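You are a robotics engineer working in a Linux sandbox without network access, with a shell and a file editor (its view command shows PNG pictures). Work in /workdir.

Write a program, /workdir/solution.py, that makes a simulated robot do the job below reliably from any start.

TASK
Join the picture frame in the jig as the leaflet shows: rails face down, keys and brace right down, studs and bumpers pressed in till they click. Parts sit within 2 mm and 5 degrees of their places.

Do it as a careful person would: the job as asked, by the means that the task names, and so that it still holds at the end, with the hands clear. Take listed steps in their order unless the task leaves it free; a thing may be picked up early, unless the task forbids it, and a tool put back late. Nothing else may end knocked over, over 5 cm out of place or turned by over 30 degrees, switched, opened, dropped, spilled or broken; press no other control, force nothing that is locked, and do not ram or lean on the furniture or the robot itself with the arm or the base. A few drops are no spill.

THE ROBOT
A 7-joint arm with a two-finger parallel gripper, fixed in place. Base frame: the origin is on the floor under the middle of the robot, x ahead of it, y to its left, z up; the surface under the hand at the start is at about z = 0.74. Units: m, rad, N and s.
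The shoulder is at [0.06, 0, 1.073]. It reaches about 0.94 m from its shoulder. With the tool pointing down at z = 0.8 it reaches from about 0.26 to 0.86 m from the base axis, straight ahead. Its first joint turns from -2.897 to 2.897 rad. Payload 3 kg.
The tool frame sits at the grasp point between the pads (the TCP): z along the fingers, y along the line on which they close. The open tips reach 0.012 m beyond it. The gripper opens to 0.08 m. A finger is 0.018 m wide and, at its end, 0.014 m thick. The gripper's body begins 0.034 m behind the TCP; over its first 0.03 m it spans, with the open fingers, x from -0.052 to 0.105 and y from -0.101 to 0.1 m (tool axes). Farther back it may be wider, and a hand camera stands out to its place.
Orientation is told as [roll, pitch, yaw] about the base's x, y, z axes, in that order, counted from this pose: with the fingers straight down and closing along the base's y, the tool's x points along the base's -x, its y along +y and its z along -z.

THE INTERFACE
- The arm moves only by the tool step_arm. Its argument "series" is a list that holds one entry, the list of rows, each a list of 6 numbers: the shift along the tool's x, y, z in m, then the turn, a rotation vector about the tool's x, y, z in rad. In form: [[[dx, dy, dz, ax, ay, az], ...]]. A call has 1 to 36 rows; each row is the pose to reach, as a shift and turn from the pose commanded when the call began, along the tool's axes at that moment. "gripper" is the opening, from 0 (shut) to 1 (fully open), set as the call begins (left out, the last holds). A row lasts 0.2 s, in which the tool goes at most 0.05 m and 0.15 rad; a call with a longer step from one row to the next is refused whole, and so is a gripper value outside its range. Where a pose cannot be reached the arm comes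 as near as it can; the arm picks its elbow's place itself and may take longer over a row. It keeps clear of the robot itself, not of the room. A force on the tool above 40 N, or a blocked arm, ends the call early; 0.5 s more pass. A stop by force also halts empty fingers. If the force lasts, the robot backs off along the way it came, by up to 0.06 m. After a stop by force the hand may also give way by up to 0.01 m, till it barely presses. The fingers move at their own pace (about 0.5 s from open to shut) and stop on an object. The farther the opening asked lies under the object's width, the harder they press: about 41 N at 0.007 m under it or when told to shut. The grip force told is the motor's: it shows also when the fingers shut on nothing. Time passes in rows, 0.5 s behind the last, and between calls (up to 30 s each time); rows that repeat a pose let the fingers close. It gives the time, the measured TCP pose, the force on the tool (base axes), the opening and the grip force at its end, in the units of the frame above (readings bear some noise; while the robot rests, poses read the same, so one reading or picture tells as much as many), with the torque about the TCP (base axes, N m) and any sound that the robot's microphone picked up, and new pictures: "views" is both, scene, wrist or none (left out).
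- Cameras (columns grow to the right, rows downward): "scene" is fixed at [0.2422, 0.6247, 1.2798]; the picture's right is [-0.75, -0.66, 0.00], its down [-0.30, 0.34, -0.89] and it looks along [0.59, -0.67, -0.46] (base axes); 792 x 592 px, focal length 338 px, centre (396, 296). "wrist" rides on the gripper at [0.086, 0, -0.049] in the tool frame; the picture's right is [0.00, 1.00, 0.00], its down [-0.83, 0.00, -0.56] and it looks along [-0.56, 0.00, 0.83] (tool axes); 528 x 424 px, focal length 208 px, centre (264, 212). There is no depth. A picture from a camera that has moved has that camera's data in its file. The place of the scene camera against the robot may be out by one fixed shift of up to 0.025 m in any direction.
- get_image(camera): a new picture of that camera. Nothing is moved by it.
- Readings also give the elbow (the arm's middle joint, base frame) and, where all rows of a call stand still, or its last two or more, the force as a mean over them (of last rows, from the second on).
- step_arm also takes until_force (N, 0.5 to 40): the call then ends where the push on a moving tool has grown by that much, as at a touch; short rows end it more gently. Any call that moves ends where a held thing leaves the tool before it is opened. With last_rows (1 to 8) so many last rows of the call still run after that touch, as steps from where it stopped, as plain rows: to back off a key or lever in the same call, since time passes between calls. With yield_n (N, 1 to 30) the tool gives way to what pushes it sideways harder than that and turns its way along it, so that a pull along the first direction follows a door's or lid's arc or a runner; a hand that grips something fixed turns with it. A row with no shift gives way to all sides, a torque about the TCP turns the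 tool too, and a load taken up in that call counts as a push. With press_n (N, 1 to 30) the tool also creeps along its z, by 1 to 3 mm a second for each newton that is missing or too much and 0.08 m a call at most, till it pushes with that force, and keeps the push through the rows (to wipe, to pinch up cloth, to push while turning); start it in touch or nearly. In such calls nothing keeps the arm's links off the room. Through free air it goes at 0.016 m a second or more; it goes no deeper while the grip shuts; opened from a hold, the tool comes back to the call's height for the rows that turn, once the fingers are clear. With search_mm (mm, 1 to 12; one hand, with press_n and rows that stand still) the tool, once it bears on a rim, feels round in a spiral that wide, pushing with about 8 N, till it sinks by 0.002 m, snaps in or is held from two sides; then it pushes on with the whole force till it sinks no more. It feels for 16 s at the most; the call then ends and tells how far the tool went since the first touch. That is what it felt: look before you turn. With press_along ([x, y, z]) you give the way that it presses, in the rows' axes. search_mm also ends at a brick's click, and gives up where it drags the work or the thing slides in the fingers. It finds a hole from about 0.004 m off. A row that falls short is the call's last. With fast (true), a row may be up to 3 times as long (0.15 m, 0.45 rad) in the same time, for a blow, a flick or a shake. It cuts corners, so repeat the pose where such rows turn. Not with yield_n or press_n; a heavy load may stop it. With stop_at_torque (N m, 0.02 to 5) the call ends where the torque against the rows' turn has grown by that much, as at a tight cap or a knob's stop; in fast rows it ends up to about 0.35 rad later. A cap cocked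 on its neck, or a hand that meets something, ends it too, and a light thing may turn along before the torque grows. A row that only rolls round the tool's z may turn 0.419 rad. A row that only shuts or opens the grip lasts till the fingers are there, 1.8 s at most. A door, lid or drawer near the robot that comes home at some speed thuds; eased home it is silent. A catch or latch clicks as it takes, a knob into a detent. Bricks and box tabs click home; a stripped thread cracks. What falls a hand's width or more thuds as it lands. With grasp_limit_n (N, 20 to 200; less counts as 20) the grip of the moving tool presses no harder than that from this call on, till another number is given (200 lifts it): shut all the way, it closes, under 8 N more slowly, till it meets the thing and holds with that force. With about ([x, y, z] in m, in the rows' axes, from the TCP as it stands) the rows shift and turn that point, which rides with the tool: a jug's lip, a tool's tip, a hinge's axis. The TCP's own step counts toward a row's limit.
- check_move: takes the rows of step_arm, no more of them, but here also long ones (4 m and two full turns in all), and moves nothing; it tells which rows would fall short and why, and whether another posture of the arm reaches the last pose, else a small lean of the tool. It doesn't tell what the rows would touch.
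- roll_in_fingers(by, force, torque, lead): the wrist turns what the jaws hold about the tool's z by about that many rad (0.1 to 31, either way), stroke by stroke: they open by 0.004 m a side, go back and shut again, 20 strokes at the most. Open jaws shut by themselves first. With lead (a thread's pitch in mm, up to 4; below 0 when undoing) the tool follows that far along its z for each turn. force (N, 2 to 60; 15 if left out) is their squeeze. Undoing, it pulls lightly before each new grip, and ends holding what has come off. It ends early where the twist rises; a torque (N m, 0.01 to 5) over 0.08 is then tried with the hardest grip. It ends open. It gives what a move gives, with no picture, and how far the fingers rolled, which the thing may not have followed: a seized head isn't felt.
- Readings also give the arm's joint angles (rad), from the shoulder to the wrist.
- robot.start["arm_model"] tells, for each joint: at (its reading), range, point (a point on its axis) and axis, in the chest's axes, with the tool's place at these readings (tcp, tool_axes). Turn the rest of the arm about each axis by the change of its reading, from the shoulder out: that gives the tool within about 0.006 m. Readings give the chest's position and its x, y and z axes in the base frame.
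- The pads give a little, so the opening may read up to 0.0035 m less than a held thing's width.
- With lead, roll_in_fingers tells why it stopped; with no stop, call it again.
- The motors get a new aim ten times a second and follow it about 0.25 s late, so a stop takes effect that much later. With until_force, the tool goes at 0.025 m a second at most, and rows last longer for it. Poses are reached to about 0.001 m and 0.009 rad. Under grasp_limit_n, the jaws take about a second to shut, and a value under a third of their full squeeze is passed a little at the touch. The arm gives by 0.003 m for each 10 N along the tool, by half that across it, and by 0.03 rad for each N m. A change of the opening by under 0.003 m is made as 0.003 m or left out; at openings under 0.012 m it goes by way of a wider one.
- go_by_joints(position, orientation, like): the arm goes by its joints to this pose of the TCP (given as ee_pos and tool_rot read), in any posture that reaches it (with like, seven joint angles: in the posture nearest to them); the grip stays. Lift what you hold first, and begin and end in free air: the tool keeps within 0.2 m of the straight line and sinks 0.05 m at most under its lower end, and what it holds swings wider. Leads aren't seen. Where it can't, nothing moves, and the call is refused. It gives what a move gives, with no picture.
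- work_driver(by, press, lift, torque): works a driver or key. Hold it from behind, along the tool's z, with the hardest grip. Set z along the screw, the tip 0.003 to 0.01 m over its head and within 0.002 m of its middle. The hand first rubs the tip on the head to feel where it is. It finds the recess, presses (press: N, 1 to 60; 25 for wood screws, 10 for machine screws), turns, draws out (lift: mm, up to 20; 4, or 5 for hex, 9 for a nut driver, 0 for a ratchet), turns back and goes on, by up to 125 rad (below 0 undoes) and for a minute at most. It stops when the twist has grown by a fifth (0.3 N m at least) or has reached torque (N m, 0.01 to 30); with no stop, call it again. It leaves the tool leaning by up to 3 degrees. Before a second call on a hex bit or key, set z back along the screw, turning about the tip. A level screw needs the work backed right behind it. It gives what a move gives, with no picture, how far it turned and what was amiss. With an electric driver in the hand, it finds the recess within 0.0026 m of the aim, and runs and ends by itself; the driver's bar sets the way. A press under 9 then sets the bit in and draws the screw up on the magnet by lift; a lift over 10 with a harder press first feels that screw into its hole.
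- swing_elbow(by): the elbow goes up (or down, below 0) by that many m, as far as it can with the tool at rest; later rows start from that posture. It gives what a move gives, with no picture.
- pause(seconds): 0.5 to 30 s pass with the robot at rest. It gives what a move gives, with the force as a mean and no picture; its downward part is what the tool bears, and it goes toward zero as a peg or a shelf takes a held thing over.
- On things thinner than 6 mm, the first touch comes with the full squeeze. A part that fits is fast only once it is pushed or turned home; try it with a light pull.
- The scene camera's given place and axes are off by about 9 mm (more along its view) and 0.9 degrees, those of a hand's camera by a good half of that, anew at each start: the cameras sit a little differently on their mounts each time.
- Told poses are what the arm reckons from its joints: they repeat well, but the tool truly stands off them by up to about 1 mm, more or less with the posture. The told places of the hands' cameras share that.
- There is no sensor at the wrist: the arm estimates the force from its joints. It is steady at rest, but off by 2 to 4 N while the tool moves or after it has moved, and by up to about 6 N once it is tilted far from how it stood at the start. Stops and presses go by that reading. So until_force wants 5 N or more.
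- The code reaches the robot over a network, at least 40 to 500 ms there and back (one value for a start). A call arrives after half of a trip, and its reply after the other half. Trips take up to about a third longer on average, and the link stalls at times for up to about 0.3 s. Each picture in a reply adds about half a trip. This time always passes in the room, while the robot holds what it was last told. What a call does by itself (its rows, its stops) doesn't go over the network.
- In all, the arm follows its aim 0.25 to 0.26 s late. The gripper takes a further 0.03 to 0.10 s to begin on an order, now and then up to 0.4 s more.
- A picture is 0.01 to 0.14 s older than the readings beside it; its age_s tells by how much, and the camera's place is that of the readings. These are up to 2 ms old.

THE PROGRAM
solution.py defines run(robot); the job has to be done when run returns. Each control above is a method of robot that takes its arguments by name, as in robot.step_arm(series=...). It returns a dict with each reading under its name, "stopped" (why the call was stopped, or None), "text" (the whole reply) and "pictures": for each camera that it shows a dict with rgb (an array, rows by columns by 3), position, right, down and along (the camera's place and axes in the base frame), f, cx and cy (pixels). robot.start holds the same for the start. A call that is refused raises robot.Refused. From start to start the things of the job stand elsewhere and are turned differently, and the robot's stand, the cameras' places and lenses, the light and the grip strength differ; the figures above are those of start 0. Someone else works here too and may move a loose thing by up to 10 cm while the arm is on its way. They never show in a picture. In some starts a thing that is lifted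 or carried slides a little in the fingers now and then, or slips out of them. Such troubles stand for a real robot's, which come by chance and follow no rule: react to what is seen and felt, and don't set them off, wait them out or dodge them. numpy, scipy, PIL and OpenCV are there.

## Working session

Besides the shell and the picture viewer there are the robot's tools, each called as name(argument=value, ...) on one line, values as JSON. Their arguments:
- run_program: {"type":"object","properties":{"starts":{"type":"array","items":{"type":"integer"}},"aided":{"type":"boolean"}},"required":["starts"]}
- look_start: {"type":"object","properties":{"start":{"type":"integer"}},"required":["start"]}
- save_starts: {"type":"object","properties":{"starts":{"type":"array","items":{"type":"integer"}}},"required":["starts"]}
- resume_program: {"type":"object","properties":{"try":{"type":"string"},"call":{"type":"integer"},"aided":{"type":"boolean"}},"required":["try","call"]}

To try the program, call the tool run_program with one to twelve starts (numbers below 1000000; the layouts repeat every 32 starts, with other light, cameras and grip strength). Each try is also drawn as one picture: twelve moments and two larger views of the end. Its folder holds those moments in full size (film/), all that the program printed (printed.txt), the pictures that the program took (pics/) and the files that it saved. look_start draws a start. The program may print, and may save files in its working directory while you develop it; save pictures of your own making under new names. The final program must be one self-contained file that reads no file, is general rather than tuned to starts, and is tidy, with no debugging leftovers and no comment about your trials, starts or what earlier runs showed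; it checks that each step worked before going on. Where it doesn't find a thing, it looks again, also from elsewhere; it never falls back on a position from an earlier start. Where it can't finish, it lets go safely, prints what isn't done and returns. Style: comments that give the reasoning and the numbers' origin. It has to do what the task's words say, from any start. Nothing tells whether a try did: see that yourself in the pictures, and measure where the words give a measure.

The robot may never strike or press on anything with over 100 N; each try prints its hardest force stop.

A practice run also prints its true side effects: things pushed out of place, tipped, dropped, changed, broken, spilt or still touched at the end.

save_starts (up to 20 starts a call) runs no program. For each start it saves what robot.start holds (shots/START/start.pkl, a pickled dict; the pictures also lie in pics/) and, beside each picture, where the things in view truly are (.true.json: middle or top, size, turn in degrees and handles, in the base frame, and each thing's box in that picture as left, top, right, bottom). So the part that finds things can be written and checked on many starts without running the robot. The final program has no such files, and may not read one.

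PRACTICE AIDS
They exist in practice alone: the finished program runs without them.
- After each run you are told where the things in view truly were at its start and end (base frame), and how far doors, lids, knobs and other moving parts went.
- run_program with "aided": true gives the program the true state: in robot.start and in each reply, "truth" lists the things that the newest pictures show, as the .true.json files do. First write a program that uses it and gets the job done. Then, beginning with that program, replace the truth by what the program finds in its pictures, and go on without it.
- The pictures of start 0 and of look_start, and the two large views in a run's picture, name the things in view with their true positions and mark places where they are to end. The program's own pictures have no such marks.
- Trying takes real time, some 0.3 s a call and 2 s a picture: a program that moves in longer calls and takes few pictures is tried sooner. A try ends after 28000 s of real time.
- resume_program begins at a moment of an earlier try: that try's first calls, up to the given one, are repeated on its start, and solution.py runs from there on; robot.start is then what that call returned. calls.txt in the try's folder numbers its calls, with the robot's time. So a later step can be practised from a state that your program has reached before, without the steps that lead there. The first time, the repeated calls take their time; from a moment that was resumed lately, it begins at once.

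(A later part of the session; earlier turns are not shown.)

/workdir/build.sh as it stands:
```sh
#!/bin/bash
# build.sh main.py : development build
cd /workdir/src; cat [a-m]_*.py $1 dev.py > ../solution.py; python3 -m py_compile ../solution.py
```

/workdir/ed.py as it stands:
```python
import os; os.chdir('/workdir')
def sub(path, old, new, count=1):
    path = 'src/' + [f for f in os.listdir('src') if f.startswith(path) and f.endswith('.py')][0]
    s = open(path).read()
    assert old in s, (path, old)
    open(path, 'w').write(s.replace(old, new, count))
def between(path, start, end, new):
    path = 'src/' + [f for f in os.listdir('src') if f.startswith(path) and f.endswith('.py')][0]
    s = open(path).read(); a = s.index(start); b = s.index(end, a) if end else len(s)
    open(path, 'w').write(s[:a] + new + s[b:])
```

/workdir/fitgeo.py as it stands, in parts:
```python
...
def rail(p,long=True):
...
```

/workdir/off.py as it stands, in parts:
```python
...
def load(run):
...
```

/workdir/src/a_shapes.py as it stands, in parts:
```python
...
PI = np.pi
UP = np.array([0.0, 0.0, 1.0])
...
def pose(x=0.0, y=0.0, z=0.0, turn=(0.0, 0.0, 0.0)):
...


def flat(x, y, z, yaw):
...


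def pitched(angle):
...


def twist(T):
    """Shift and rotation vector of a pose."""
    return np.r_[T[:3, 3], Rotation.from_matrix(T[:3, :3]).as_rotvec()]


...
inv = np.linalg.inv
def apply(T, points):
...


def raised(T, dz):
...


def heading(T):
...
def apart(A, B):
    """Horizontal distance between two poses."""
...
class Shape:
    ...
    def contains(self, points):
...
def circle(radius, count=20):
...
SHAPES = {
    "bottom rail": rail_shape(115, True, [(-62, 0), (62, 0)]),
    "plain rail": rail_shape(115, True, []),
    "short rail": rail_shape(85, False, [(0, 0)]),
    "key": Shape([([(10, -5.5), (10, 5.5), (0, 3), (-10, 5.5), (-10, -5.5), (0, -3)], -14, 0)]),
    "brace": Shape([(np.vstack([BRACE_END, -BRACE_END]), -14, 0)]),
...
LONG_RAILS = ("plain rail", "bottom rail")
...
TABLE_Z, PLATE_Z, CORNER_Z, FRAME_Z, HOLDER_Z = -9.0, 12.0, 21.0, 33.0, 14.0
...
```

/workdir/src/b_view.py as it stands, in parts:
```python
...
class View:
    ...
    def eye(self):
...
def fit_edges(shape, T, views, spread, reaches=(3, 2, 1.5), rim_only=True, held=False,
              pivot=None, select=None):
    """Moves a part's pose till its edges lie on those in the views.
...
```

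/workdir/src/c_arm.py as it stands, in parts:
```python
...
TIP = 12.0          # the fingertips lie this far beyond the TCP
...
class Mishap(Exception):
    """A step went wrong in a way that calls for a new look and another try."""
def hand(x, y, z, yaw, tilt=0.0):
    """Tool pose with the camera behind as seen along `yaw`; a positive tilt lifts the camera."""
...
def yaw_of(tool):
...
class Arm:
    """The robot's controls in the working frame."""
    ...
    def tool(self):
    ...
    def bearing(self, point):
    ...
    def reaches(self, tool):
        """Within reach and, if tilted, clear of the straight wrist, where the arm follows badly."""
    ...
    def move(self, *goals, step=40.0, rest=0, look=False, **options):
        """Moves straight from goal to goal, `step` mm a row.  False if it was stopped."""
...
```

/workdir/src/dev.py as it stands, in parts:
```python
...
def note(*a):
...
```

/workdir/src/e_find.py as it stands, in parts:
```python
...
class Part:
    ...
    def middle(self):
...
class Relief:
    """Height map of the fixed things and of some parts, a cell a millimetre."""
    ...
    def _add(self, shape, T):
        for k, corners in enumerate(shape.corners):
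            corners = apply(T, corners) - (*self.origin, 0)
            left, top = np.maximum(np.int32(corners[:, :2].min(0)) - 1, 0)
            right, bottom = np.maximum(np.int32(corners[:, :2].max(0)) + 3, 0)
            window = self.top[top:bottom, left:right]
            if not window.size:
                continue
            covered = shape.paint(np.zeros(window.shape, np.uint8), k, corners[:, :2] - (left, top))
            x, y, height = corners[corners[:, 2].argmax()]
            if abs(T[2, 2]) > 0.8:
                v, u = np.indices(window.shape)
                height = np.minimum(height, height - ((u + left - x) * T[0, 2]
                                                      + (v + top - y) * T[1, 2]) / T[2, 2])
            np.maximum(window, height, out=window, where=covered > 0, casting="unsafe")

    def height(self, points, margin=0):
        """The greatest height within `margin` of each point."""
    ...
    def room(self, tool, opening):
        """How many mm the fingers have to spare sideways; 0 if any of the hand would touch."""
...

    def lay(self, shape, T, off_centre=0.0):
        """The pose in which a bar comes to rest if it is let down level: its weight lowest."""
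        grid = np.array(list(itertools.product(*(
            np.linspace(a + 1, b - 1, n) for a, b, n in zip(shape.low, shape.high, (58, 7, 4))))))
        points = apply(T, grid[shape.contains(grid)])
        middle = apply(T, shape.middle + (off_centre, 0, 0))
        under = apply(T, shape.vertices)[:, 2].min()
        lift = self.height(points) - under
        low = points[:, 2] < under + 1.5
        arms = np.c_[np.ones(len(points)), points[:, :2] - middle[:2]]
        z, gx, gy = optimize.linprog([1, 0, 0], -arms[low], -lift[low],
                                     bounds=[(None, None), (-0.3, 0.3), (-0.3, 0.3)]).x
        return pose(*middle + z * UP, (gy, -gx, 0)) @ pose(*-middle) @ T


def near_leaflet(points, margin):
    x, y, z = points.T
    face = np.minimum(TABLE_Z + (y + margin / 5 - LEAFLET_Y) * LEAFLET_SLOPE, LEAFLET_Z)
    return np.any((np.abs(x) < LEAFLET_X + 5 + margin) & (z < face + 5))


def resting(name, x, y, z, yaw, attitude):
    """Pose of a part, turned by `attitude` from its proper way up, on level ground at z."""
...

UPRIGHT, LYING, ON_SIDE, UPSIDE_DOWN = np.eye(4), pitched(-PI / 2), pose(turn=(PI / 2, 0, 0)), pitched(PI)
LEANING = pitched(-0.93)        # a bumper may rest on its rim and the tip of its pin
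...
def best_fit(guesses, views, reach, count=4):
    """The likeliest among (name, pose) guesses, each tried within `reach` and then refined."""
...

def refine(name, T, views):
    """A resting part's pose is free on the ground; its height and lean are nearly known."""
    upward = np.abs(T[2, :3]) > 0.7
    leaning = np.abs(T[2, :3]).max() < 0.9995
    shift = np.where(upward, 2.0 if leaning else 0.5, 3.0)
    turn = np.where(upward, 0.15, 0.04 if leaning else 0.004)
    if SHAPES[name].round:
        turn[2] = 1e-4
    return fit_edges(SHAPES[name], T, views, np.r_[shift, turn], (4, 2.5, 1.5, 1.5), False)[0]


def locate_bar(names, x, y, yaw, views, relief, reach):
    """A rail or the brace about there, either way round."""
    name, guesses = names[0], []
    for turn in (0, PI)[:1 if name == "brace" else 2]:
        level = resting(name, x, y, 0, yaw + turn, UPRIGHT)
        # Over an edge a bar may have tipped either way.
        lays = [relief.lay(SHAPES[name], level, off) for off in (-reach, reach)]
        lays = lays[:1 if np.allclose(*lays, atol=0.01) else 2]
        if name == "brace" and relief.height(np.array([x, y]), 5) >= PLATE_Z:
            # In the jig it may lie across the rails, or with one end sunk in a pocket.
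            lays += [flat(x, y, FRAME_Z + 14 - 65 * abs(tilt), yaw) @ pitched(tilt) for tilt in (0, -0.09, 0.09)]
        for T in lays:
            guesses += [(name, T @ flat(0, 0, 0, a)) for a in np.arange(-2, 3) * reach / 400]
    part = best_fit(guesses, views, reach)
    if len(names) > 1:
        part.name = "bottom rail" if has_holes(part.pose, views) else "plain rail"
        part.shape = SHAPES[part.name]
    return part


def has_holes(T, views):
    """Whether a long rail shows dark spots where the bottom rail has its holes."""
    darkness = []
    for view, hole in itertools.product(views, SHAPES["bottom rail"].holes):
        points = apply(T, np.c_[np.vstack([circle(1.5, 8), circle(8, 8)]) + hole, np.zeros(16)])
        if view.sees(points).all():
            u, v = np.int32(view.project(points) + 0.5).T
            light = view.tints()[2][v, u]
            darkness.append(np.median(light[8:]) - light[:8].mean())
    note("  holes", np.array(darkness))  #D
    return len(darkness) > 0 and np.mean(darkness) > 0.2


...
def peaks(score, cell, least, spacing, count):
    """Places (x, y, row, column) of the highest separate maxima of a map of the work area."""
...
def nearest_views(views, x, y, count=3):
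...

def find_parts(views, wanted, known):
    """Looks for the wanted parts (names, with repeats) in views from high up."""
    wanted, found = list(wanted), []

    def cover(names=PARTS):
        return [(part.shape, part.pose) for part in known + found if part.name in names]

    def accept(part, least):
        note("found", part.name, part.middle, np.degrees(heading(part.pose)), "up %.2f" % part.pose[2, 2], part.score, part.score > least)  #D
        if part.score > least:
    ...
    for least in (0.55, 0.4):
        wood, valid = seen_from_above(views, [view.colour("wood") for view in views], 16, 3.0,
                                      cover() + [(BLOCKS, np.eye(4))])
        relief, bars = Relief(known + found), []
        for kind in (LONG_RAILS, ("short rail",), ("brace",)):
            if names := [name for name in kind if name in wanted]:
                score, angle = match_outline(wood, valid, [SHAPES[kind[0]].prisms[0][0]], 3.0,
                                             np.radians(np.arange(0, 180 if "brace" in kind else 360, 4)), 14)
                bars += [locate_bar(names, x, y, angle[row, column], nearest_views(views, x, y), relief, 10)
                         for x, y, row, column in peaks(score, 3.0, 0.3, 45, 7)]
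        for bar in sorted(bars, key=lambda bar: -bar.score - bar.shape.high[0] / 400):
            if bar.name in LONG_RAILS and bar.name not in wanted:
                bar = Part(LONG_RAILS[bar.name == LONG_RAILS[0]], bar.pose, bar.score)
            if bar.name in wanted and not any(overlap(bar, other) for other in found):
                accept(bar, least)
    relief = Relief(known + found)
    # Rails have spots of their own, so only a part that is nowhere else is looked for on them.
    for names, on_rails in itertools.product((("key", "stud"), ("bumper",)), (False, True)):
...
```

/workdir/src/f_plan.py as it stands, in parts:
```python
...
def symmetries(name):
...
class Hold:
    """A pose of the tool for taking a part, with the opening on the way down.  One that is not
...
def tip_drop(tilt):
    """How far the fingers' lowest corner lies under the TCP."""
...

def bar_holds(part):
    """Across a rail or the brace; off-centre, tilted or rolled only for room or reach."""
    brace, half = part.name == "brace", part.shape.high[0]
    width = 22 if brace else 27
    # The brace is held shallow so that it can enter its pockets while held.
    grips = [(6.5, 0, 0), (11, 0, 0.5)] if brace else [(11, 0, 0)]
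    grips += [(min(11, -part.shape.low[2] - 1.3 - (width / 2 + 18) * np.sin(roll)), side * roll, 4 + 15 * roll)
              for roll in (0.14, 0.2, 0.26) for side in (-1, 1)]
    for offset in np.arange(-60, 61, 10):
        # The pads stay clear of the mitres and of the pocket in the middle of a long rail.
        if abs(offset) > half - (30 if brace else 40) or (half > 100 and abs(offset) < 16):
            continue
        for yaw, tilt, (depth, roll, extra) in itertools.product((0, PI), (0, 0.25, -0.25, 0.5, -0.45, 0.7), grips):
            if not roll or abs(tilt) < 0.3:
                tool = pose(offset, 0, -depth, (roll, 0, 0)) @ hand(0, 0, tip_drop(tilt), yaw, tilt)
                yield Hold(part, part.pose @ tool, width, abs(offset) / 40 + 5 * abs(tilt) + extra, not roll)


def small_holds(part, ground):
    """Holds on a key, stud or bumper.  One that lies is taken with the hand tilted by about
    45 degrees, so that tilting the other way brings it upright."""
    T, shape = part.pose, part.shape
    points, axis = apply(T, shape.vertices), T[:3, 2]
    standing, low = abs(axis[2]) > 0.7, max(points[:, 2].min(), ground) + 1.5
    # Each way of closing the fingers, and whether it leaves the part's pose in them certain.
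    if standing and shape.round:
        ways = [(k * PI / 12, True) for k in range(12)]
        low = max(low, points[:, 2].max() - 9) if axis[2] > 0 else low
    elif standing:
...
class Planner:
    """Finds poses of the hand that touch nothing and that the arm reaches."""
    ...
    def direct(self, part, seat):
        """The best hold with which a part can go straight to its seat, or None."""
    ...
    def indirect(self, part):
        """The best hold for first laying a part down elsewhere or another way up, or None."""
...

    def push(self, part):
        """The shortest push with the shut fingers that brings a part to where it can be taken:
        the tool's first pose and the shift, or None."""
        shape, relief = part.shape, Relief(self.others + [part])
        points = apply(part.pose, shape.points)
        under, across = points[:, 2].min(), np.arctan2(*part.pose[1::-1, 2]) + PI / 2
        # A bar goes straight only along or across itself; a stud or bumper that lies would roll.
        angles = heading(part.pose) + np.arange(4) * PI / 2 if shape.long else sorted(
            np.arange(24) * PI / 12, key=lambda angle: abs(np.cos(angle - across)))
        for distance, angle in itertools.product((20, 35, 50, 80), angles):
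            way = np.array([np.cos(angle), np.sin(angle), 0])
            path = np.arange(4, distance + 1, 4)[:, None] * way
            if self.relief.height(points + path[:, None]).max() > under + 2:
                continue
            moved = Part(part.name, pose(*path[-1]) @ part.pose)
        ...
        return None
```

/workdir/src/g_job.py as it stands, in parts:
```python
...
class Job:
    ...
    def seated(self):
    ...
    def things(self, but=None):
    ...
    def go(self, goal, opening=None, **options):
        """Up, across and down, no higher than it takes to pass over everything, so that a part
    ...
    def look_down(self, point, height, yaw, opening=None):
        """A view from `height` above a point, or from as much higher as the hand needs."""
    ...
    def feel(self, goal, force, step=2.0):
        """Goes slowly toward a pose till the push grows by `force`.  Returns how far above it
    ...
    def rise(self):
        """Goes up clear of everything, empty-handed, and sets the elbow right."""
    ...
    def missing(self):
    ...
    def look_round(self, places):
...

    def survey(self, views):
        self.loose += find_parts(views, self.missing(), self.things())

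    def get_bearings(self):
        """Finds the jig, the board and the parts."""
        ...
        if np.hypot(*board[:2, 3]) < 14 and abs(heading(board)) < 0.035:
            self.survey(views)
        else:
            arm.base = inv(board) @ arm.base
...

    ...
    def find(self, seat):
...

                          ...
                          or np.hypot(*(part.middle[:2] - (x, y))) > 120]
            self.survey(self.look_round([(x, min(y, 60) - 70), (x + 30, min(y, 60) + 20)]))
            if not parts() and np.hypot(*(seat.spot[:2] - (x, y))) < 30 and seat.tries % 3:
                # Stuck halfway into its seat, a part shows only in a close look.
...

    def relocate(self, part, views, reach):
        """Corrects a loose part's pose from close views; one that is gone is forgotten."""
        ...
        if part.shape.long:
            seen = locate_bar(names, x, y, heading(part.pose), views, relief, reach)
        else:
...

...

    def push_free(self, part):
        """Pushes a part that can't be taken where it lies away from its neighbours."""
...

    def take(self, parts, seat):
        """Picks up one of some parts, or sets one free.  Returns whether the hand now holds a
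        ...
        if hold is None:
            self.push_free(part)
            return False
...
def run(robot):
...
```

View /tmp/m.png

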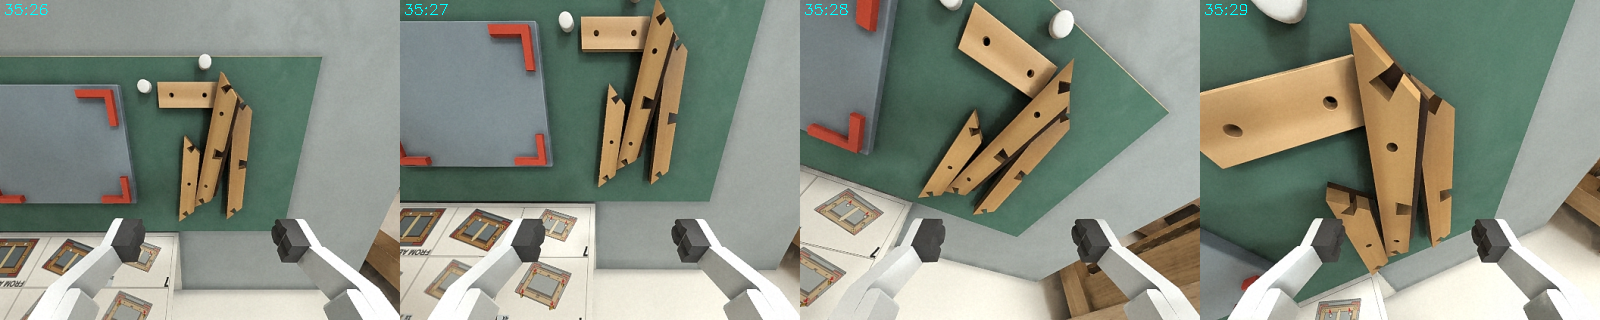

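```bash
cd /workdir && python3 - <<'E'
from ed import *
between('e_', '    def lay(self', 'def near_leaflet', '''    def lay(self, shape, T, off_centre=0.0, rolls=True):
        """The pose in which a bar comes to rest if it is let down from T: its weight lowest.
        Unless it `rolls`, it only tips along its length."""
        grid = np.array(list(itertools.product(*(
            np.linspace(a + 1, b - 1, n) for a, b, n in zip(shape.low, shape.high, (58, 7, 4))))))
        points = apply(T, grid[shape.contains(grid)])
        frame = flat(*apply(T, shape.middle + (off_centre, 0, 0)), heading(T))
        if rolls:
            points = points[points[:, 2] < points[:, 2].min() + 0.5]
        lift = self.height(points) - points[:, 2] + 1
        arms = np.c_[np.ones(len(points)), apply(inv(frame), points)[:, :2]]
        z, along, across = optimize.linprog([1, 0, 0], -arms, -lift, bounds=[
            (None, None), (-0.3, 0.3), (-0.3 * rolls, 0.3 * rolls)]).x
        return frame @ pose(z=z, turn=(across, -along, 0)) @ inv(frame) @ T


''')
between('e_', 'def refine(', 'def has_holes', '''def refine(name, T, views):
    """A resting part's pose is free on the ground; its height and lean are nearly known."""
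    upward = np.abs(T[2, :3]) > 0.7
    leaning = np.abs(T[2, :3]).max() < 0.9995
    shift = np.where(upward, 2.0 if leaning else 0.5, 3.0)
    turn = np.where(upward, 0.15, 0.04 if leaning else 0.004)
    if SHAPES[name].round:
        turn[2] = 1e-4
    elif SHAPES[name].long and leaning:
        turn[0] = 0.12
    return fit_edges(SHAPES[name], T, views, np.r_[shift, turn], (4, 2.5, 1.5, 1.5), False)[0]


def locate_bar(names, x, y, yaw, views, relief, reach, last=None, fallen=True):
    """A rail or the brace about there, either way round, or in its `last` known pose."""
    name, shape, lays = names[0], SHAPES[names[0]], []
    yaws = [yaw] if name == "brace" else [yaw, yaw + PI]

    def best_of(poses):
        turns = np.arange(-2, 3) * reach / 400
        return best_fit([(name, T @ pose(turn=a * T[2, :3])) for T in poses for a in turns], views, reach)

    for yaw in yaws:
        # Over an edge a bar may have tipped either way.
        ways = [relief.lay(shape, resting(name, x, y, 0, yaw, UPRIGHT), off) for off in (-reach, reach)]
        lays += ways[:1 if np.allclose(*ways, atol=0.01) else 2]
    if name == "brace" and relief.height(np.array([x, y]), 5) >= PLATE_Z:
        # In the jig it may lie across the rails, or with one end sunk in a pocket.
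        lays += [flat(x, y, FRAME_Z + 14 - 65 * abs(tilt), yaw) @ pitched(tilt) for tilt in (0, -0.09, 0.09)]
    fits = [best_of(lays)]
    if last is not None and last[2, 2] < 0.9995:
        fits.append(best_of([last]))
    if fallen and max(fit.score for fit in fits) < 0.7:
        # One that has fallen among others may lie rolled by any angle.
        fits.append(best_of([relief.lay(shape, resting(name, x, y, 0, yaw, rolled(k * PI / 8)), rolls=False)
                             for yaw in yaws for k in (range(-3, 5) if name == "brace" else range(-7, 9))]))
    # The plain guess stands unless another fits clearly better.
    part = max(fits, key=lambda fit: fit.score + 0.04 * (fit is fits[0]))
    if len(names) > 1:
        part.name = "bottom rail" if has_holes(part.pose, views) else "plain rail"
        part.shape = SHAPES[part.name]
    return part


''')
sub('e_', '''                bars += [locate_bar(names, x, y, angle[row, column], nearest_views(views, x, y), relief, 10)
                         for x, y, row, column in peaks(score, 3.0, 0.3, 45, 7)]''', '''                bars += [locate_bar(names, x, y, angle[row, column], nearest_views(views, x, y), relief, 10,
                                    fallen=least < 0.5) for x, y, row, column in peaks(score, 3.0, 0.3, 45, 7)]''')
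sub('e_', 'pitched(-PI / 2), pose(turn=(PI / 2, 0, 0)), pitched(PI)', 'pitched(-PI / 2), rolled(PI / 2), pitched(PI)')
sub('a_', '''def twist(T):''', '''def rolled(angle):
    return pose(turn=(angle, 0, 0))


def twist(T):''')
sub('g_', 'seen = locate_bar(names, x, y, heading(part.pose), views, relief, reach)', 'seen = locate_bar(names, x, y, heading(part.pose), views, relief, reach, part.pose)')
E
cat > src/x_drop.py <<'E'


import random as _rnd
_R = _rnd.Random()
DROP = {'bottom rail': 0.6, 'plain rail': 0.6, 'short rail': 0.6}
UPTO = 4
_arm_run = Arm.run
def _dr(self, poses, opening=None, look=False, **options):
    name = self.load and next(n for n, s in SHAPES.items() if s is self.load[0])
    if name and len(poses) > 4 and apart(poses[0], poses[-1]) > 30 and not options and _R.random() < DROP.get(name, 0):
        k = _R.randrange(1, len(poses) - 2)
        _arm_run(self, poses[:k])
        if self.stopped: return
        _arm_run(self, poses[k:k + 1], self.opening + 12)
        note('DROPPED', name, self.tool[:3, 3], np.degrees(yaw_of(self.tool)))
        _arm_run(self, [raised(self.tool, 25)]); _arm_run(self, [self.tool] * 2, 0)
        self.reply = dict(self.reply, stopped='the held thing left the tool')
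        T = raised(self.tool, -25) @ self.load[1]
        return
    _arm_run(self, poses, opening, look, **options)
Arm.run = _dr
_seats = all_seats
def all_seats(): return _seats()[:UPTO]
_find = Job.find
def _f(self, seat):
    lost = self.lost_at is not None
    try: return _find(self, seat)
    finally:
        if lost:
            for t in self.arm.reply.get('truth', []):
                if t.get('tilt') and any(w in t['name'] for w in ('rail', 'brace')): note('TRUTH', t['name'], apply(self.arm.base, 1e3 * np.array(t['centre'])), 'tilt', t['tilt'])
Job.find = _f
TRIES = 20
E
./build.sh && python3 - <<'E'
from off import *
arm,L,st,view=load('021_start35'); d=pickle.loads(pickle.load(open('runs/021_start35/ck.pkl','rb'))[24])
loose=[Part(*p) for p in d['loose']]; rel=Relief([Part('jig',np.eye(4))]+[p for p in loose if p.shape.long])
for vs in ([28],[28,29]):
    t=time.time()
    p=locate_bar(list(LONG_RAILS),-282.6,-3,np.radians(80.3),[view(n) for n in vs],rel,8); print(p.name,p.middle,p.pose[2,:3],p.score,time.time()-t)
arm.reply=L[28][2]
pl=Planner(arm,[Part('jig',np.eye(4))]+loose); h=pl.direct(p,all_seats()[0]); print(h and (h.cost,h.opening,h.tool[:3,3])); h=pl.indirect(p); print(h and (h.cost,h.opening,h.tool[:3,3],h.sure)); r=pl.push(p); print(r and r[:2])
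E
python3 t_find.py '019*' 2>&1 | tail -8
```

```text
#0   fit pla 0.52 0.9, pla 0.51 0.9, pla 0.57 1.0, pla 0.38 1.0,
#0   fit pla 0.68 -1.0, pla 0.57 -0.7, pla 0.57 -0.9, pla 0.63 0.9,
#0   holes [0.24 1.09]
bottom rail [-279.64412883   -4.52940703   28.67337829] [-0.07804509  0.30223191 -0.95003412] 0.6822774087611251 0.627826452255249
#0   fit pla 0.41 1.0, pla 0.38 1.0, pla 0.39 1.0, pla 0.32 1.0,
#0   fit pla 0.56 -1.0, pla 0.53 -1.0, pla 0.46 -1.0, pla 0.55 -1.0,
#0   holes [ 0.25  1.04 -0.05 -0.  ]
bottom rail [-279.84143644   -5.16049036   28.19837405] [-0.09831939  0.29596444 -0.95012544] 0.5600631368110656 1.3888535499572754
None
None
None
019_start16 13 9.3s  bo0.75 pl0.74 sh0.81 br0.74 sh0.65 ke0.78 ke0.77 ke0.77 ke0.71 st0.55 st0.42 bu0.91 bu0.81
019_start46 13 9.9s  sh0.83 pl0.72 bo0.71 br0.73 sh0.64 ke0.82 ke0.74 ke0.70 ke0.67 st0.46 st0.35 bu0.85 bu0.82
019_start48 13 8.0s  pl0.77 bo0.74 sh0.76 br0.68 sh0.63 ke0.81 ke0.75 ke0.73 ke0.71 st0.53 st0.39 bu0.86 bu0.79
019_start49 13 9.3s  sh0.79 bo0.68 pl0.68 br0.78 sh0.64 ke0.74 ke0.72 ke0.70 ke0.69 st0.20 st0.20 bu0.93 bu0.91
019_start58 13 8.3s  sh0.81 bo0.73 sh0.79 pl0.71 br0.76 ke0.75 ke0.72 ke0.72 ke0.70 st0.20 st0.44 bu0.92 bu0.91
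019_start63 13 10.1s  pl0.73 bo0.71 br0.81 sh0.76 sh0.68 ke0.76 ke0.74 ke0.73 ke0.70 st0.61 st0.20 bu0.91 bu0.78
```

```bash
cd /workdir && python3 - <<'E'
from ed import *
sub('e_', '''        fits.append(best_of([relief.lay(shape, resting(name, x, y, 0, yaw, rolled(k * PI / 8)), rolls=False)
                             for yaw in yaws for k in (range(-3, 5) if name == "brace" else range(-7, 9))]))''',
'''        lays = [relief.lay(shape, resting(name, x, y, 0, yaw, rolled(k * PI / 8)), rolls=False)
                for yaw in yaws for k in (range(-3, 5) if name == "brace" else range(-7, 9))]
        # Those may have given way under it.
        fits.append(best_of(lays + [raised(T, -6) for T in lays if apply(T, shape.vertices)[:, 2].min() > 3]))''')
sub('e_', 'last=None, fallen=True', 'last=None, fallen=False')
sub('e_', '''fallen=least < 0.5) for''', '''fallen=fallen) for''')
sub('e_', '''def find_parts(views, wanted, known):
    """Looks for the wanted parts (names, with repeats) in views from high up."""''', '''def find_parts(views, wanted, known, fallen):
    """Looks for the wanted parts (names, with repeats) in views from high up.  If some may have
    `fallen`, bars are looked for in every attitude."""''')
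sub('e_', "if fallen and max(fit.score for fit in fits) < 0.7:", "if fallen and 0.15 < fits[0].score < 0.8:")
sub('g_', '''    def survey(self, views):
        self.loose += find_parts(views, self.missing(), self.things())''', '''    def survey(self, views, fallen=True):
        self.loose += find_parts(views, self.missing(), self.things(), fallen)''')
sub('g_', '''            self.survey(views)
''', '''            self.survey(views, fallen=False)
''')
E
sed -i 's/find_parts(\(.*\), \[Part(.jig., np.eye(4))\])/find_parts(\1, [Part("jig", np.eye(4))], False)/' t_find.py; grep -n find_parts t_*.py | head -5
./build.sh && python3 - <<'E'
from off import *
arm,L,st,view=load('021_start35'); d=pickle.loads(pickle.load(open('runs/021_start35/ck.pkl','rb'))[24])
loose=[Part(*p) for p in d['loose']]; rel=Relief([Part('jig',np.eye(4))]+[p for p in loose if p.shape.long])
t=time.time(); p=find_parts([view(26),view(27)],['bottom rail'],[Part('jig',np.eye(4))]+loose,True)[0]; print(time.time()-t)
for vs in ([28],[28,29]):
    t=time.time()
    p=locate_bar(list(LONG_RAILS),*p.middle[:2],heading(p.pose),[view(n) for n in vs],rel,8,p.pose); print(p.name,p.middle,p.pose[2,:3],p.score,time.time()-t)
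arm.reply=L[28][2]
pl=Planner(arm,[Part('jig',np.eye(4))]+loose); h=pl.direct(p,all_seats()[0]); print(h and (h.cost,h.opening,h.tool[:3,3])); h=pl.indirect(p); print(h and (h.cost,h.opening,h.tool[:3,3],h.sure)); r=pl.push(p); print(r and r[:2])
E
```

```text
t_find.py:11:    t=time.process_time(); found=find_parts(views,ALL,[Part('jig',np.eye(4))]); o=''
#0   fit bot 0.83 0.9, bot 0.83 0.9, bot 0.83 0.9, bot 0.83 0.9,
#0   fit bot 0.25 0.9, bot 0.25 0.9, bot 0.25 0.9, bot 0.24 0.9,
#0   fit bot 0.55 -1.0, bot 0.43 -1.0, bot 0.54 -1.0, bot 0.44 -1.0,
#0   fit bot -0.00 1.0, bot 0.05 1.0, bot 0.02 1.0, bot 0.03 1.0,
#0   fit bot 0.35 1.0, bot 0.35 1.0, bot 0.16 1.0, bot 0.32 1.0,
#0   fit bot 0.45 -1.0, bot 0.40 -1.0, bot 0.41 -1.0, bot 0.39 -1.0,
#0 found bottom rail [-282.63   -3.08   22.24] 80.32 up 0.91 0.83 True
3.2509312629699707
#0   fit pla 0.52 0.9, pla 0.53 0.9, pla 0.57 1.0, pla 0.38 1.0,
#0   fit pla 0.88 0.9, pla 0.88 0.9, pla 0.88 0.9, pla 0.88 0.9,
#0   holes [1.98 1.27]
bottom rail [-282.65748641   -3.68709689   22.57223748] [-0.0637442   0.40069821  0.91398994] 0.8808579488634486 0.18332886695861816
#0   fit pla 0.38 1.0, pla 0.42 1.0, pla 0.37 1.0, pla 0.39 1.0,
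#0   fit pla 0.89 0.9, pla 0.89 0.9, pla 0.89 0.9, pla 0.89 0.9,
#0   holes [2.01 1.21 1.2  1.23]
bottom rail [-282.69259227   -3.38704754   22.28556932] [-0.06297462  0.4036301   0.9127524 ] 0.8888801283461477 0.37766385078430176
None
None
None
```

```bash
cd /workdir && sed -i "s/\[Part('jig',np.eye(4))\]); o=''/[Part('jig',np.eye(4))],False); o=''/" t_find.py && cat > src/x_drag.py <<'E'


def _work(self):
    self.get_bearings(); arm = self.arm
    def tr():
        return [(t['name'][:9], apply(arm.base, 1e3 * np.array(t['centre'])).round(), round(t['yaw'] + np.degrees(heading(arm.base))), t['tilt']) for t in arm.reply.get('truth', []) if np.hypot(*(apply(arm.base, 1e3 * np.array(t['centre']))[:2] - p.middle[:2])) < 42]
    for name, way, force in (('short rail', (0, 30), 6), ('plain rail', (20, 0), 6), ('brace', (0, 30), 6), ('stud', (0, 25), 5), ('bumper', (0, 25), 5)):
        p = next(p for p in self.loose if p.name == name); self.rise()
        self.relocate(p, [self.look_down(p.middle, 130, PI / 2, 80)], 8); note('BEFORE', name, *tr())
        top = apply(p.pose, p.shape.vertices)[:, 2].max()
        tool = hand(*p.middle[:2], top + TIP, PI / 2)
        self.go(raised(tool, 15), 0); self.feel(raised(tool, -4), 5, 1.5)
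        arm.run([pose(*np.multiply(way, s)) @ arm.tool for s in np.r_[0, 0, np.arange(1, 11) / 10]], press_n=force)
        arm.move(raised(arm.tool, 30), step=10)
        self.look_down(p.middle, 130, PI / 2, 80); note('AFTER', name, *tr())
Job.work = _work
E
./build.sh x_drag.py
```

```text
(no output)
```

run_program(starts=[35], aided=true)

```text
start 35: the program ran to its end; ended at 132 s after 47 calls; force stops 0; side effects: none; picture: runs/022_start35/film.png
truly, at the start (base frame, m): bottom rail middle [0.675, 0.471, 0.759], turned 0.0 degrees; plain rail middle [0.675, 0.396, 0.759], turned 0.0 degrees; short rail middle [0.715, 0.321, 0.759], turned 0.0 degrees; short rail middle [0.725, -0.124, 0.759], turned 0.0 degrees; dovetail key middle [0.56, -0.315, 0.768], turned -90.0 degrees; dovetail key middle [0.61, -0.315, 0.768], turned -90.0 degrees; dovetail key middle [0.66, -0.315, 0.768], turned -90.0 degrees; dovetail key middle [0.71, -0.315, 0.768], turned -90.0 degrees; pine brace middle [0.721, -0.246, 0.756], turned 91.0 degrees; hanging stud middle [0.469, -0.12, 0.748], turned -169.0 degrees; rubber bumper middle [0.522, 0.335, 0.759], turned 150.0 degrees; hanging stud middle [0.485, -0.168, 0.748], turned -122.0 degrees; rubber bumper middle [0.553, 0.246, 0.759], turned -134.0 degrees; corner jig middle [0.655, 0.07, 0.759], turned -90.0 degrees; green work board middle [0.675, 0.07, 0.751], turned -90.0 degrees
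truly, at the end (base frame, m): bottom rail middle [0.675, 0.471, 0.759], turned 0.0 degrees; plain rail middle [0.675, 0.379, 0.759], turned -1.0 degrees; short rail middle [0.733, 0.321, 0.759], turned 0.0 degrees; short rail middle [0.725, -0.124, 0.759], turned 0.0 degrees; dovetail key middle [0.56, -0.315, 0.768], turned -90.0 degrees; dovetail key middle [0.61, -0.315, 0.768], turned -90.0 degrees; dovetail key middle [0.66, -0.315, 0.768], turned -90.0 degrees; dovetail key middle [0.71, -0.315, 0.768], turned -90.0 degrees; pine brace middle [0.746, -0.246, 0.756], turned 91.0 degrees; hanging stud middle [0.479, -0.118, 0.748], turned 9.0 degrees; rubber bumper middle [0.536, 0.334, 0.758], turned 89.0 degrees; hanging stud middle [0.485, -0.168, 0.748], turned -122.0 degrees; rubber bumper middle [0.553, 0.246, 0.759], turned -134.0 degrees; corner jig middle [0.655, 0.07, 0.759], turned -90.0 degrees; green work board middle [0.675, 0.07, 0.751], turned -90.0 degrees; joining leaflet middle [0.945, 0.07, 0.873], turned -90.0 degrees
```

```bash
cd /workdir && grep -E "BEFORE|AFTER|press_n" runs/022_start35/notes.txt | cut -c1-260
```

```text
#17 BEFORE short rail ('short rai', array([-252.,   59.,    9.]), 90, 0)
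#20   run 12 [-249.12   89.27   33.55] -> [-249.2    89.87   33.46] [-2.60 -0.80 6.30] 0.00 {'press_n': 6}  []
#22 AFTER short rail ('short rai', array([-252.,   77.,    9.]), 90, 0)
#23 BEFORE plain rail ('plain rai', array([-327.,   19.,    9.]), 90, 0)
#26   run 12 [-303.43   19.69   33.64] -> [-304.83   19.84   33.81] [-0.50 4.60 4.20] 0.00 {'press_n': 6}  []
#28 AFTER plain rail ('plain rai', array([-310.,   19.,    9.]), 89, 0)
#29 BEFORE brace ('pine brac', array([315.,  67.,   5.]), 181, 0)
#32   run 12 [315.54  97.57  25.58] -> [315.47  96.67  25.7 ] [-2.60 1.90 8.00] 0.00 {'press_n': 6}  []
#34 AFTER brace ('pine brac', array([315.,  92.,   5.]), 181, 0)
#35 BEFORE stud ('hanging s', array([ 190., -186.,   -3.]), -79, 90)
#38   run 12 [ 189.56 -161.15   18.74] -> [ 189.2  -161.75   18.15] [-0.10 -0.90 1.40] 0.00 {'press_n': 5}  []
#40 AFTER stud ('hanging s', array([ 188., -176.,   -3.]), 99, 90)
#41 BEFORE bumper ('rubber bu', array([-265., -134.,    9.]), 240, 0)
#44   run 12 [-265.85 -108.27   33.26] -> [-264.81 -109.17   31.78] [0.10 1.70 1.60] 0.00 {'press_n': 5}  []
#46 AFTER bumper ('rubber bu', array([-265., -120.,    8.]), 179, 91)
```

```bash
cd /workdir && python3 - <<'E'
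from ed import *
sub('e_', '''            x, y, height = corners[corners[:, 2].argmax()]
            if abs(T[2, 2]) > 0.8:
                v, u = np.indices(window.shape)
                height = np.minimum(height, height - ((u + left - x) * T[0, 2]
                                                      + (v + top - y) * T[1, 2]) / T[2, 2])
''', '''            # It lies under the upper faces of the box round it.
            height, (v, u) = corners[:, 2].max(), np.indices(window.shape)
            for normal in (T[:3, :3] * np.sign(T[2, :3])).T:
                if 0.1 < normal[2] < 0.99999:
                    height = np.minimum(height, ((corners @ normal).max() - (u + left) * normal[0]
                                                 - (v + top) * normal[1]) / normal[2])
''')
between('f_', 'def bar_holds', 'def small_holds', '''def bar_holds(part):
    """Across a rail or the brace; off-centre, tilted or rolled only for room or reach."""
    brace, half = part.name == "brace", part.shape.high[0]
    T, width = part.pose, 22 if brace else 27
    if brace and T[2, 2] < 0:
        T = T @ symmetries("brace")[1]
    if T[2, 2] < 0.7:
        return
    # The brace is held shallow so that it can enter its pockets while held.
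    grips = [(6.5, 0, 0), (11, 0, 0.5)] if brace else [(11, 0, 0), (7, 0, 3)]
    # Rolled against the bar, the fingers may reach down only so far as to stay over its underside.
    for roll in (0.14, 0.2, 0.26, -0.14, -0.2, -0.26):
        grips.append((min(11, -part.shape.low[2] - 1.3 - (width / 2 + 18) * abs(roll)), roll, 4 + 15 * abs(roll)))
    # One that leans on something may also be pinched from straight above, which turns it upright.
    if abs(T[2, 1]) > 0.2:
        grips += [(depth, -np.arcsin(T[2, 1]), 9) for depth in (14, 10)]
    for offset in np.arange(-70, 71, 10):
        # The pads stay clear of the mitres and of the pocket in the middle of a long rail.
        if abs(offset) > half - (30 if brace else 40) or (half > 100 and abs(offset) < 16):
            continue
        for yaw, tilt, (depth, roll, extra) in itertools.product((0, PI), (0, 0.25, -0.25, 0.5, -0.45, 0.7), grips):
            if not roll or abs(tilt) < 0.3:
                tool = pose(offset, 0, -depth, (roll, 0, 0)) @ hand(0, 0, tip_drop(tilt), yaw, tilt)
                tool[1, 3] -= depth * np.tan(roll) * (extra == 9)
                yield Hold(part, T @ tool, width, abs(offset) / 40 + 5 * abs(tilt) + extra, not roll)


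''')
between('f_', '    def push(self, part):', None, '''    def drag(self, part, fixed):
        """How to draw a part along under the shut fingertips, to where there is room beside it:
        the tool's first pose and the shift, or None.  Only the `fixed` things can't give way."""
        shape, T, fixed = part.shape, part.pose, Relief(fixed)
        points, level = apply(T, shape.points), flat(*part.middle, heading(T))
        near = points[np.hypot(*(points - part.middle).T[:2]) < 25]
        top = near[near[:, 2] > near[:, 2].max() - 0.5].mean(0)
        # Pairs of places for the two fingers.
        beside = (np.c_[np.linspace(-0.5, 0.5, 6) * shape.high[0], np.full(6, 26)] if shape.long
                  else circle(20, 12)[:6])
        pairs = np.array([apply(level, np.c_[beside * sign, np.zeros(6)]) for sign in
                          ((1, 1), (1, -1) if shape.long else (-1, -1))])
        options = []
        for distance, angle in itertools.product((15, 30, 50, 80) if shape.long else (25,), np.arange(16) * PI / 8):
            way = flat(0, 0, 0, heading(T) + angle)[:3, 0]
            path = np.arange(5, distance + 1, 5)[:, None] * way
            swept, end = points + path[:, None], part.middle + path[-1]
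            # Beyond the board the table's edge is not far.
            strays = fixed.height(end) < 0 and np.hypot(*end[:2]) > np.hypot(*part.middle[:2])
            if strays or np.any(fixed.height(swept) > swept[..., 2] + 3) or near_leaflet(swept[-1], 0):
                continue
            free = np.mean(np.all(self.relief.height(pairs + path[-1], 9) < top[2] - 9, 0))
            cost = distance / 400 - min(free, 0.5) + 4 * np.mean(self.relief.height(swept) > swept[..., 2] + 2)
            if shape.long and T[2, 2] < 0.7:
                # A bar on its side or its back topples when drawn across, best toward its face.
                cost += abs(way @ T[:3, 0]) + way @ T[:3, 2] + (distance < 50)
            options.append((cost, path))
        for _, path in sorted(options, key=lambda option: option[0]):
            for side, yaw in itertools.product(np.vstack([(0, 0), circle(7, 8)]), np.arange(-2, 3) * PI / 4):
                tool = hand(*top[:2] + side, top[2] + TIP, self.arm.bearing(top) + yaw)
                if all(self.relief.room(pose(*p) @ tool, 0) for p in (0 * UP, *path)) and self.arm.reaches(tool):
                    return tool, path[-1]
        return None
''')
between('g_', '    def push_free', '    def take(', '''    def drag_free(self, part):
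        """Draws a part that can't be taken where it lies away from its neighbours."""
        arm, plan = self.arm, Planner(self.arm, self.things(part)).drag(part, [self.jig] + self.seated())
        if plan:
            tool, shift = plan
            note("drag", part.name, tool[:3, 3], shift)  #D
            self.go(raised(tool, 15), 0)
            if self.feel(raised(tool, -4), 5, 1.5) > 0.5:
                # The rubber tips grip better than the board does.
                steps = np.linspace(0, 1, int(np.linalg.norm(shift) / 3) + 2)
                arm.run([pose(*s * shift) @ arm.tool for s in steps], press_n=6)
            arm.move(raised(arm.tool, 30), step=10)
        self.blocked, self.lost_at = [], part.middle
        self.loose.remove(part)
        if not plan:
            # What seems to be in the way may not be there, so the whole spot is looked at afresh.
            self.loose = [other for other in self.loose if np.linalg.norm(other.middle - part.middle) > 60]
            raise Mishap(f"there is no room or reach for taking the {part.name}")

''')
sub('g_', 'self.push_free(part)', 'self.drag_free(part)', 9)
sub('g_', '''            self.survey(self.look_round([(x, min(y, 60) - 70), (x + 30, min(y, 60) + 20)]))
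''', '''            views = self.look_round([(x, min(y, 60) - 70), (x + 30, min(y, 60) + 20)])
            # The bars around may have been knocked aside.
            for bar in self.loose:
                if bar.shape.long and np.hypot(*(bar.middle[:2] - (x, y))) < 180:
                    seen = locate_bar([bar.name], *bar.middle[:2], heading(bar.pose), views, Relief([self.jig]), 14)
                    note("refresh", bar.name, bar.middle, seen.middle, seen.score)  #D
                    bar.pose = seen.pose if seen.score > 0.55 else bar.pose
            self.survey(views)
''')
E
./build.sh && python3 - <<'E'
from off import *
arm,L,st,view=load('021_start35'); d=pickle.loads(pickle.load(open('runs/021_start35/ck.pkl','rb'))[24])
loose=[Part(*p) for p in d['loose']]; J=Part('jig',np.eye(4)); rel=Relief([J])
vs=[view(26),view(27)]
for b in loose:
    if b.shape.long and b.middle[0]<0:
        s=locate_bar([b.name],*b.middle[:2],heading(b.pose),vs,rel,14); print(b.name,b.middle,s.middle,np.degrees(heading(s.pose)),s.score); b.pose=s.pose
p=find_parts(vs,['bottom rail'],[J]+loose,True)[0]
p=locate_bar(list(LONG_RAILS),*p.middle[:2],heading(p.pose),[view(28),view(29)],rel,8,p.pose)
arm.reply=L[28][2]; t=time.time()
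pl=Planner(arm,[J]+loose); h=pl.direct(p,all_seats()[0]); print(h and (h.cost,h.opening,h.tool[:3,3])); h=pl.indirect(p); print(h and (h.cost,h.opening,h.tool[:3,3],h.sure),time.time()-t); r=pl.drag(p,[J]); print(r and (r[0][:3,3],r[1]),time.time()-t)
E
```

```text
#0   fit pla 0.66 1.0, pla 0.67 1.0, pla 0.67 1.0, pla 0.55 1.0,
plain rail [-323.07365834   19.89693294   10.68542166] [-323.35957993   19.80990496   10.75515924] 89.96107590555502 0.6677285155961206
#0   fit sho 0.80 1.0, sho 0.80 1.0, sho 0.54 1.0, sho 0.36 1.0,
short rail [-247.88082925   59.85158942   10.92211516] [-238.44680319   57.2722403    10.7487084 ] 84.40208956057485 0.8029406495660697
#0   fit bot 0.84 0.9, bot 0.84 0.9, bot 0.83 0.9, bot 0.84 0.9,
#0   fit bot 0.28 0.9, bot 0.27 0.9, bot 0.28 0.9, bot 0.28 0.9,
#0   fit bot 0.44 -0.9, bot 0.54 -1.0, bot 0.49 -0.9, bot 0.54 -1.0,
#0   fit bot 0.34 1.0, bot 0.34 1.0, bot 0.34 1.0, bot 0.34 1.0,
#0   fit bot 0.38 -1.0, bot 0.44 -0.9, bot 0.46 -1.0, bot 0.46 -1.0,
#0 found bottom rail [-282.62   -3.08   22.24] 80.31 up 0.91 0.84 True
#0   fit pla 0.62 1.0, pla 0.63 1.0, pla 0.57 1.0, pla 0.44 0.9,
#0   fit pla 0.89 0.9, pla 0.89 0.9, pla 0.89 0.9, pla 0.89 0.9,
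#0   holes [2.01 1.21 1.2  1.23]
(np.float64(4.657272862374469), 41, array([-281.34769755,  -23.19143384,   34.03950494]))
(np.float64(4.657272951781436), 41, array([-281.34769755,  -23.19143384,   34.03950494]), True) 0.9531786441802979
(array([-293.97658625,  -21.39702108,   50.61654052]), array([ 2.51830264, 14.7870941 ,  0.        ])) 0.989121675491333
```

```bash
cd /workdir && python3 - <<'E'
from ed import *
sub('f_', '''                tool[1, 3] -= depth * np.tan(roll) * (extra == 9)
''', '')
sub('f_', '''    if brace and T[2, 2] < 0:
        T = T @ symmetries("brace")[1]
''', '')
sub('g_', '''                    seen = locate_bar([bar.name], *bar.middle[:2], heading(bar.pose), views, Relief([self.jig]), 14)
''', '''                    seen = locate_bar([bar.name], *bar.middle[:2], heading(bar.pose), views,
                                      Relief([self.jig]), 14, bar.pose)
''')
E
./build.sh x_drop.py; cat summ.py
```

```text
"""compact digest of runs: summ.py PREFIX [-v]"""
import sys, glob, re, numpy as np
for d in sorted(glob.glob(f'/workdir/runs/{sys.argv[1]}*'), key=lambda d: (d.split('/')[-1][:3], int(d.split('start')[1].split('_')[0]))):
    try: T = open(d + '/notes.txt').read().splitlines()
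    except FileNotFoundError: continue
    out = []
    for l in T:
        w = l.split()
        if len(w) < 2: continue
        n, k = w[0], w[1]
        if k == 'fingers': out.append('f' + ' '.join(w[2:]))
        elif k == 'MISHAP': out.append('\n   ' + n + ' !' + ' '.join(w[2:])[:60] + '\n  ')
        elif k == 'left': out.append('%s%.0f' % (w[2][:2], float(w[3])))
        elif k == 'searched': out.append('(s%.0f %s)' % (float(w[2]), re.search(r'\[(.*?)\]', l).group(1)))
        elif k == 'rail' and w[2] == 'at':
            v = np.array(re.search(r'\[(.*?)\]', l).group(1).split(), float); out.append('r%.0f' % v[2])
        elif k == 'lay': out.append('lay')
        elif k == 'in':
            m = re.search(r'in hand \D+ (\S+) (\[.*?\]) (\[.*?\])(.*)', l); a = float(m[1])
            s = np.array(m[2][1:-1].split(), float); r = np.array(m[3][1:-1].split(), float)
            t = re.search(r'TRUE \[(.*?)\] tilt (\d+) vs (\d+)', l); off = False
            if t:
                v = np.array(t[1].split(), float); off = np.hypot(v[0] - s[0], v[2] - s[2]) > 2.6
            if np.hypot(s[0], s[2]) > 1.6 or abs(r[1]) > 3 or off or a < 0.3:
                out.append('\n   %s %s %.2f x%.1f z%.1f t%.0f%s\n  ' % (n, w[3], a, s[0], s[2], r[1], ' true x%.1f z%.1f %s/%s' % (v[0], v[2], t[2], t[3]) if t else ''))
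        elif k == 'board' and (np.hypot(*map(float, re.search(r'\[(.*?)\]', l).group(1).split())) > 5): out.append(l)
        elif k == 'SEATED':
            v = np.array(re.search(r'\[(.*?)\]', l).group(1).split(), float); s = float(w[-1])
            if (s < (.8 if w[2] == 'key' else .45) or np.hypot(*v[:2]) > 2.4) and s > 0.1: out.append('[%s %s off %.1f sc %.2f]' % (n, w[2], np.hypot(*v[:2]), s))
        elif k == 'pressed' and (int(w[2]) >= 30 or w[-1] == 'True'): out.append('P' + w[2] + w[-1][0])
        elif k == 'Traceback': out.append('CRASH')
        elif k == 'cpu': out.append('end' + n)
    print(d.split('/')[-1], re.sub(r'\n\s*\n', '\n', ' '.join(out)))
```

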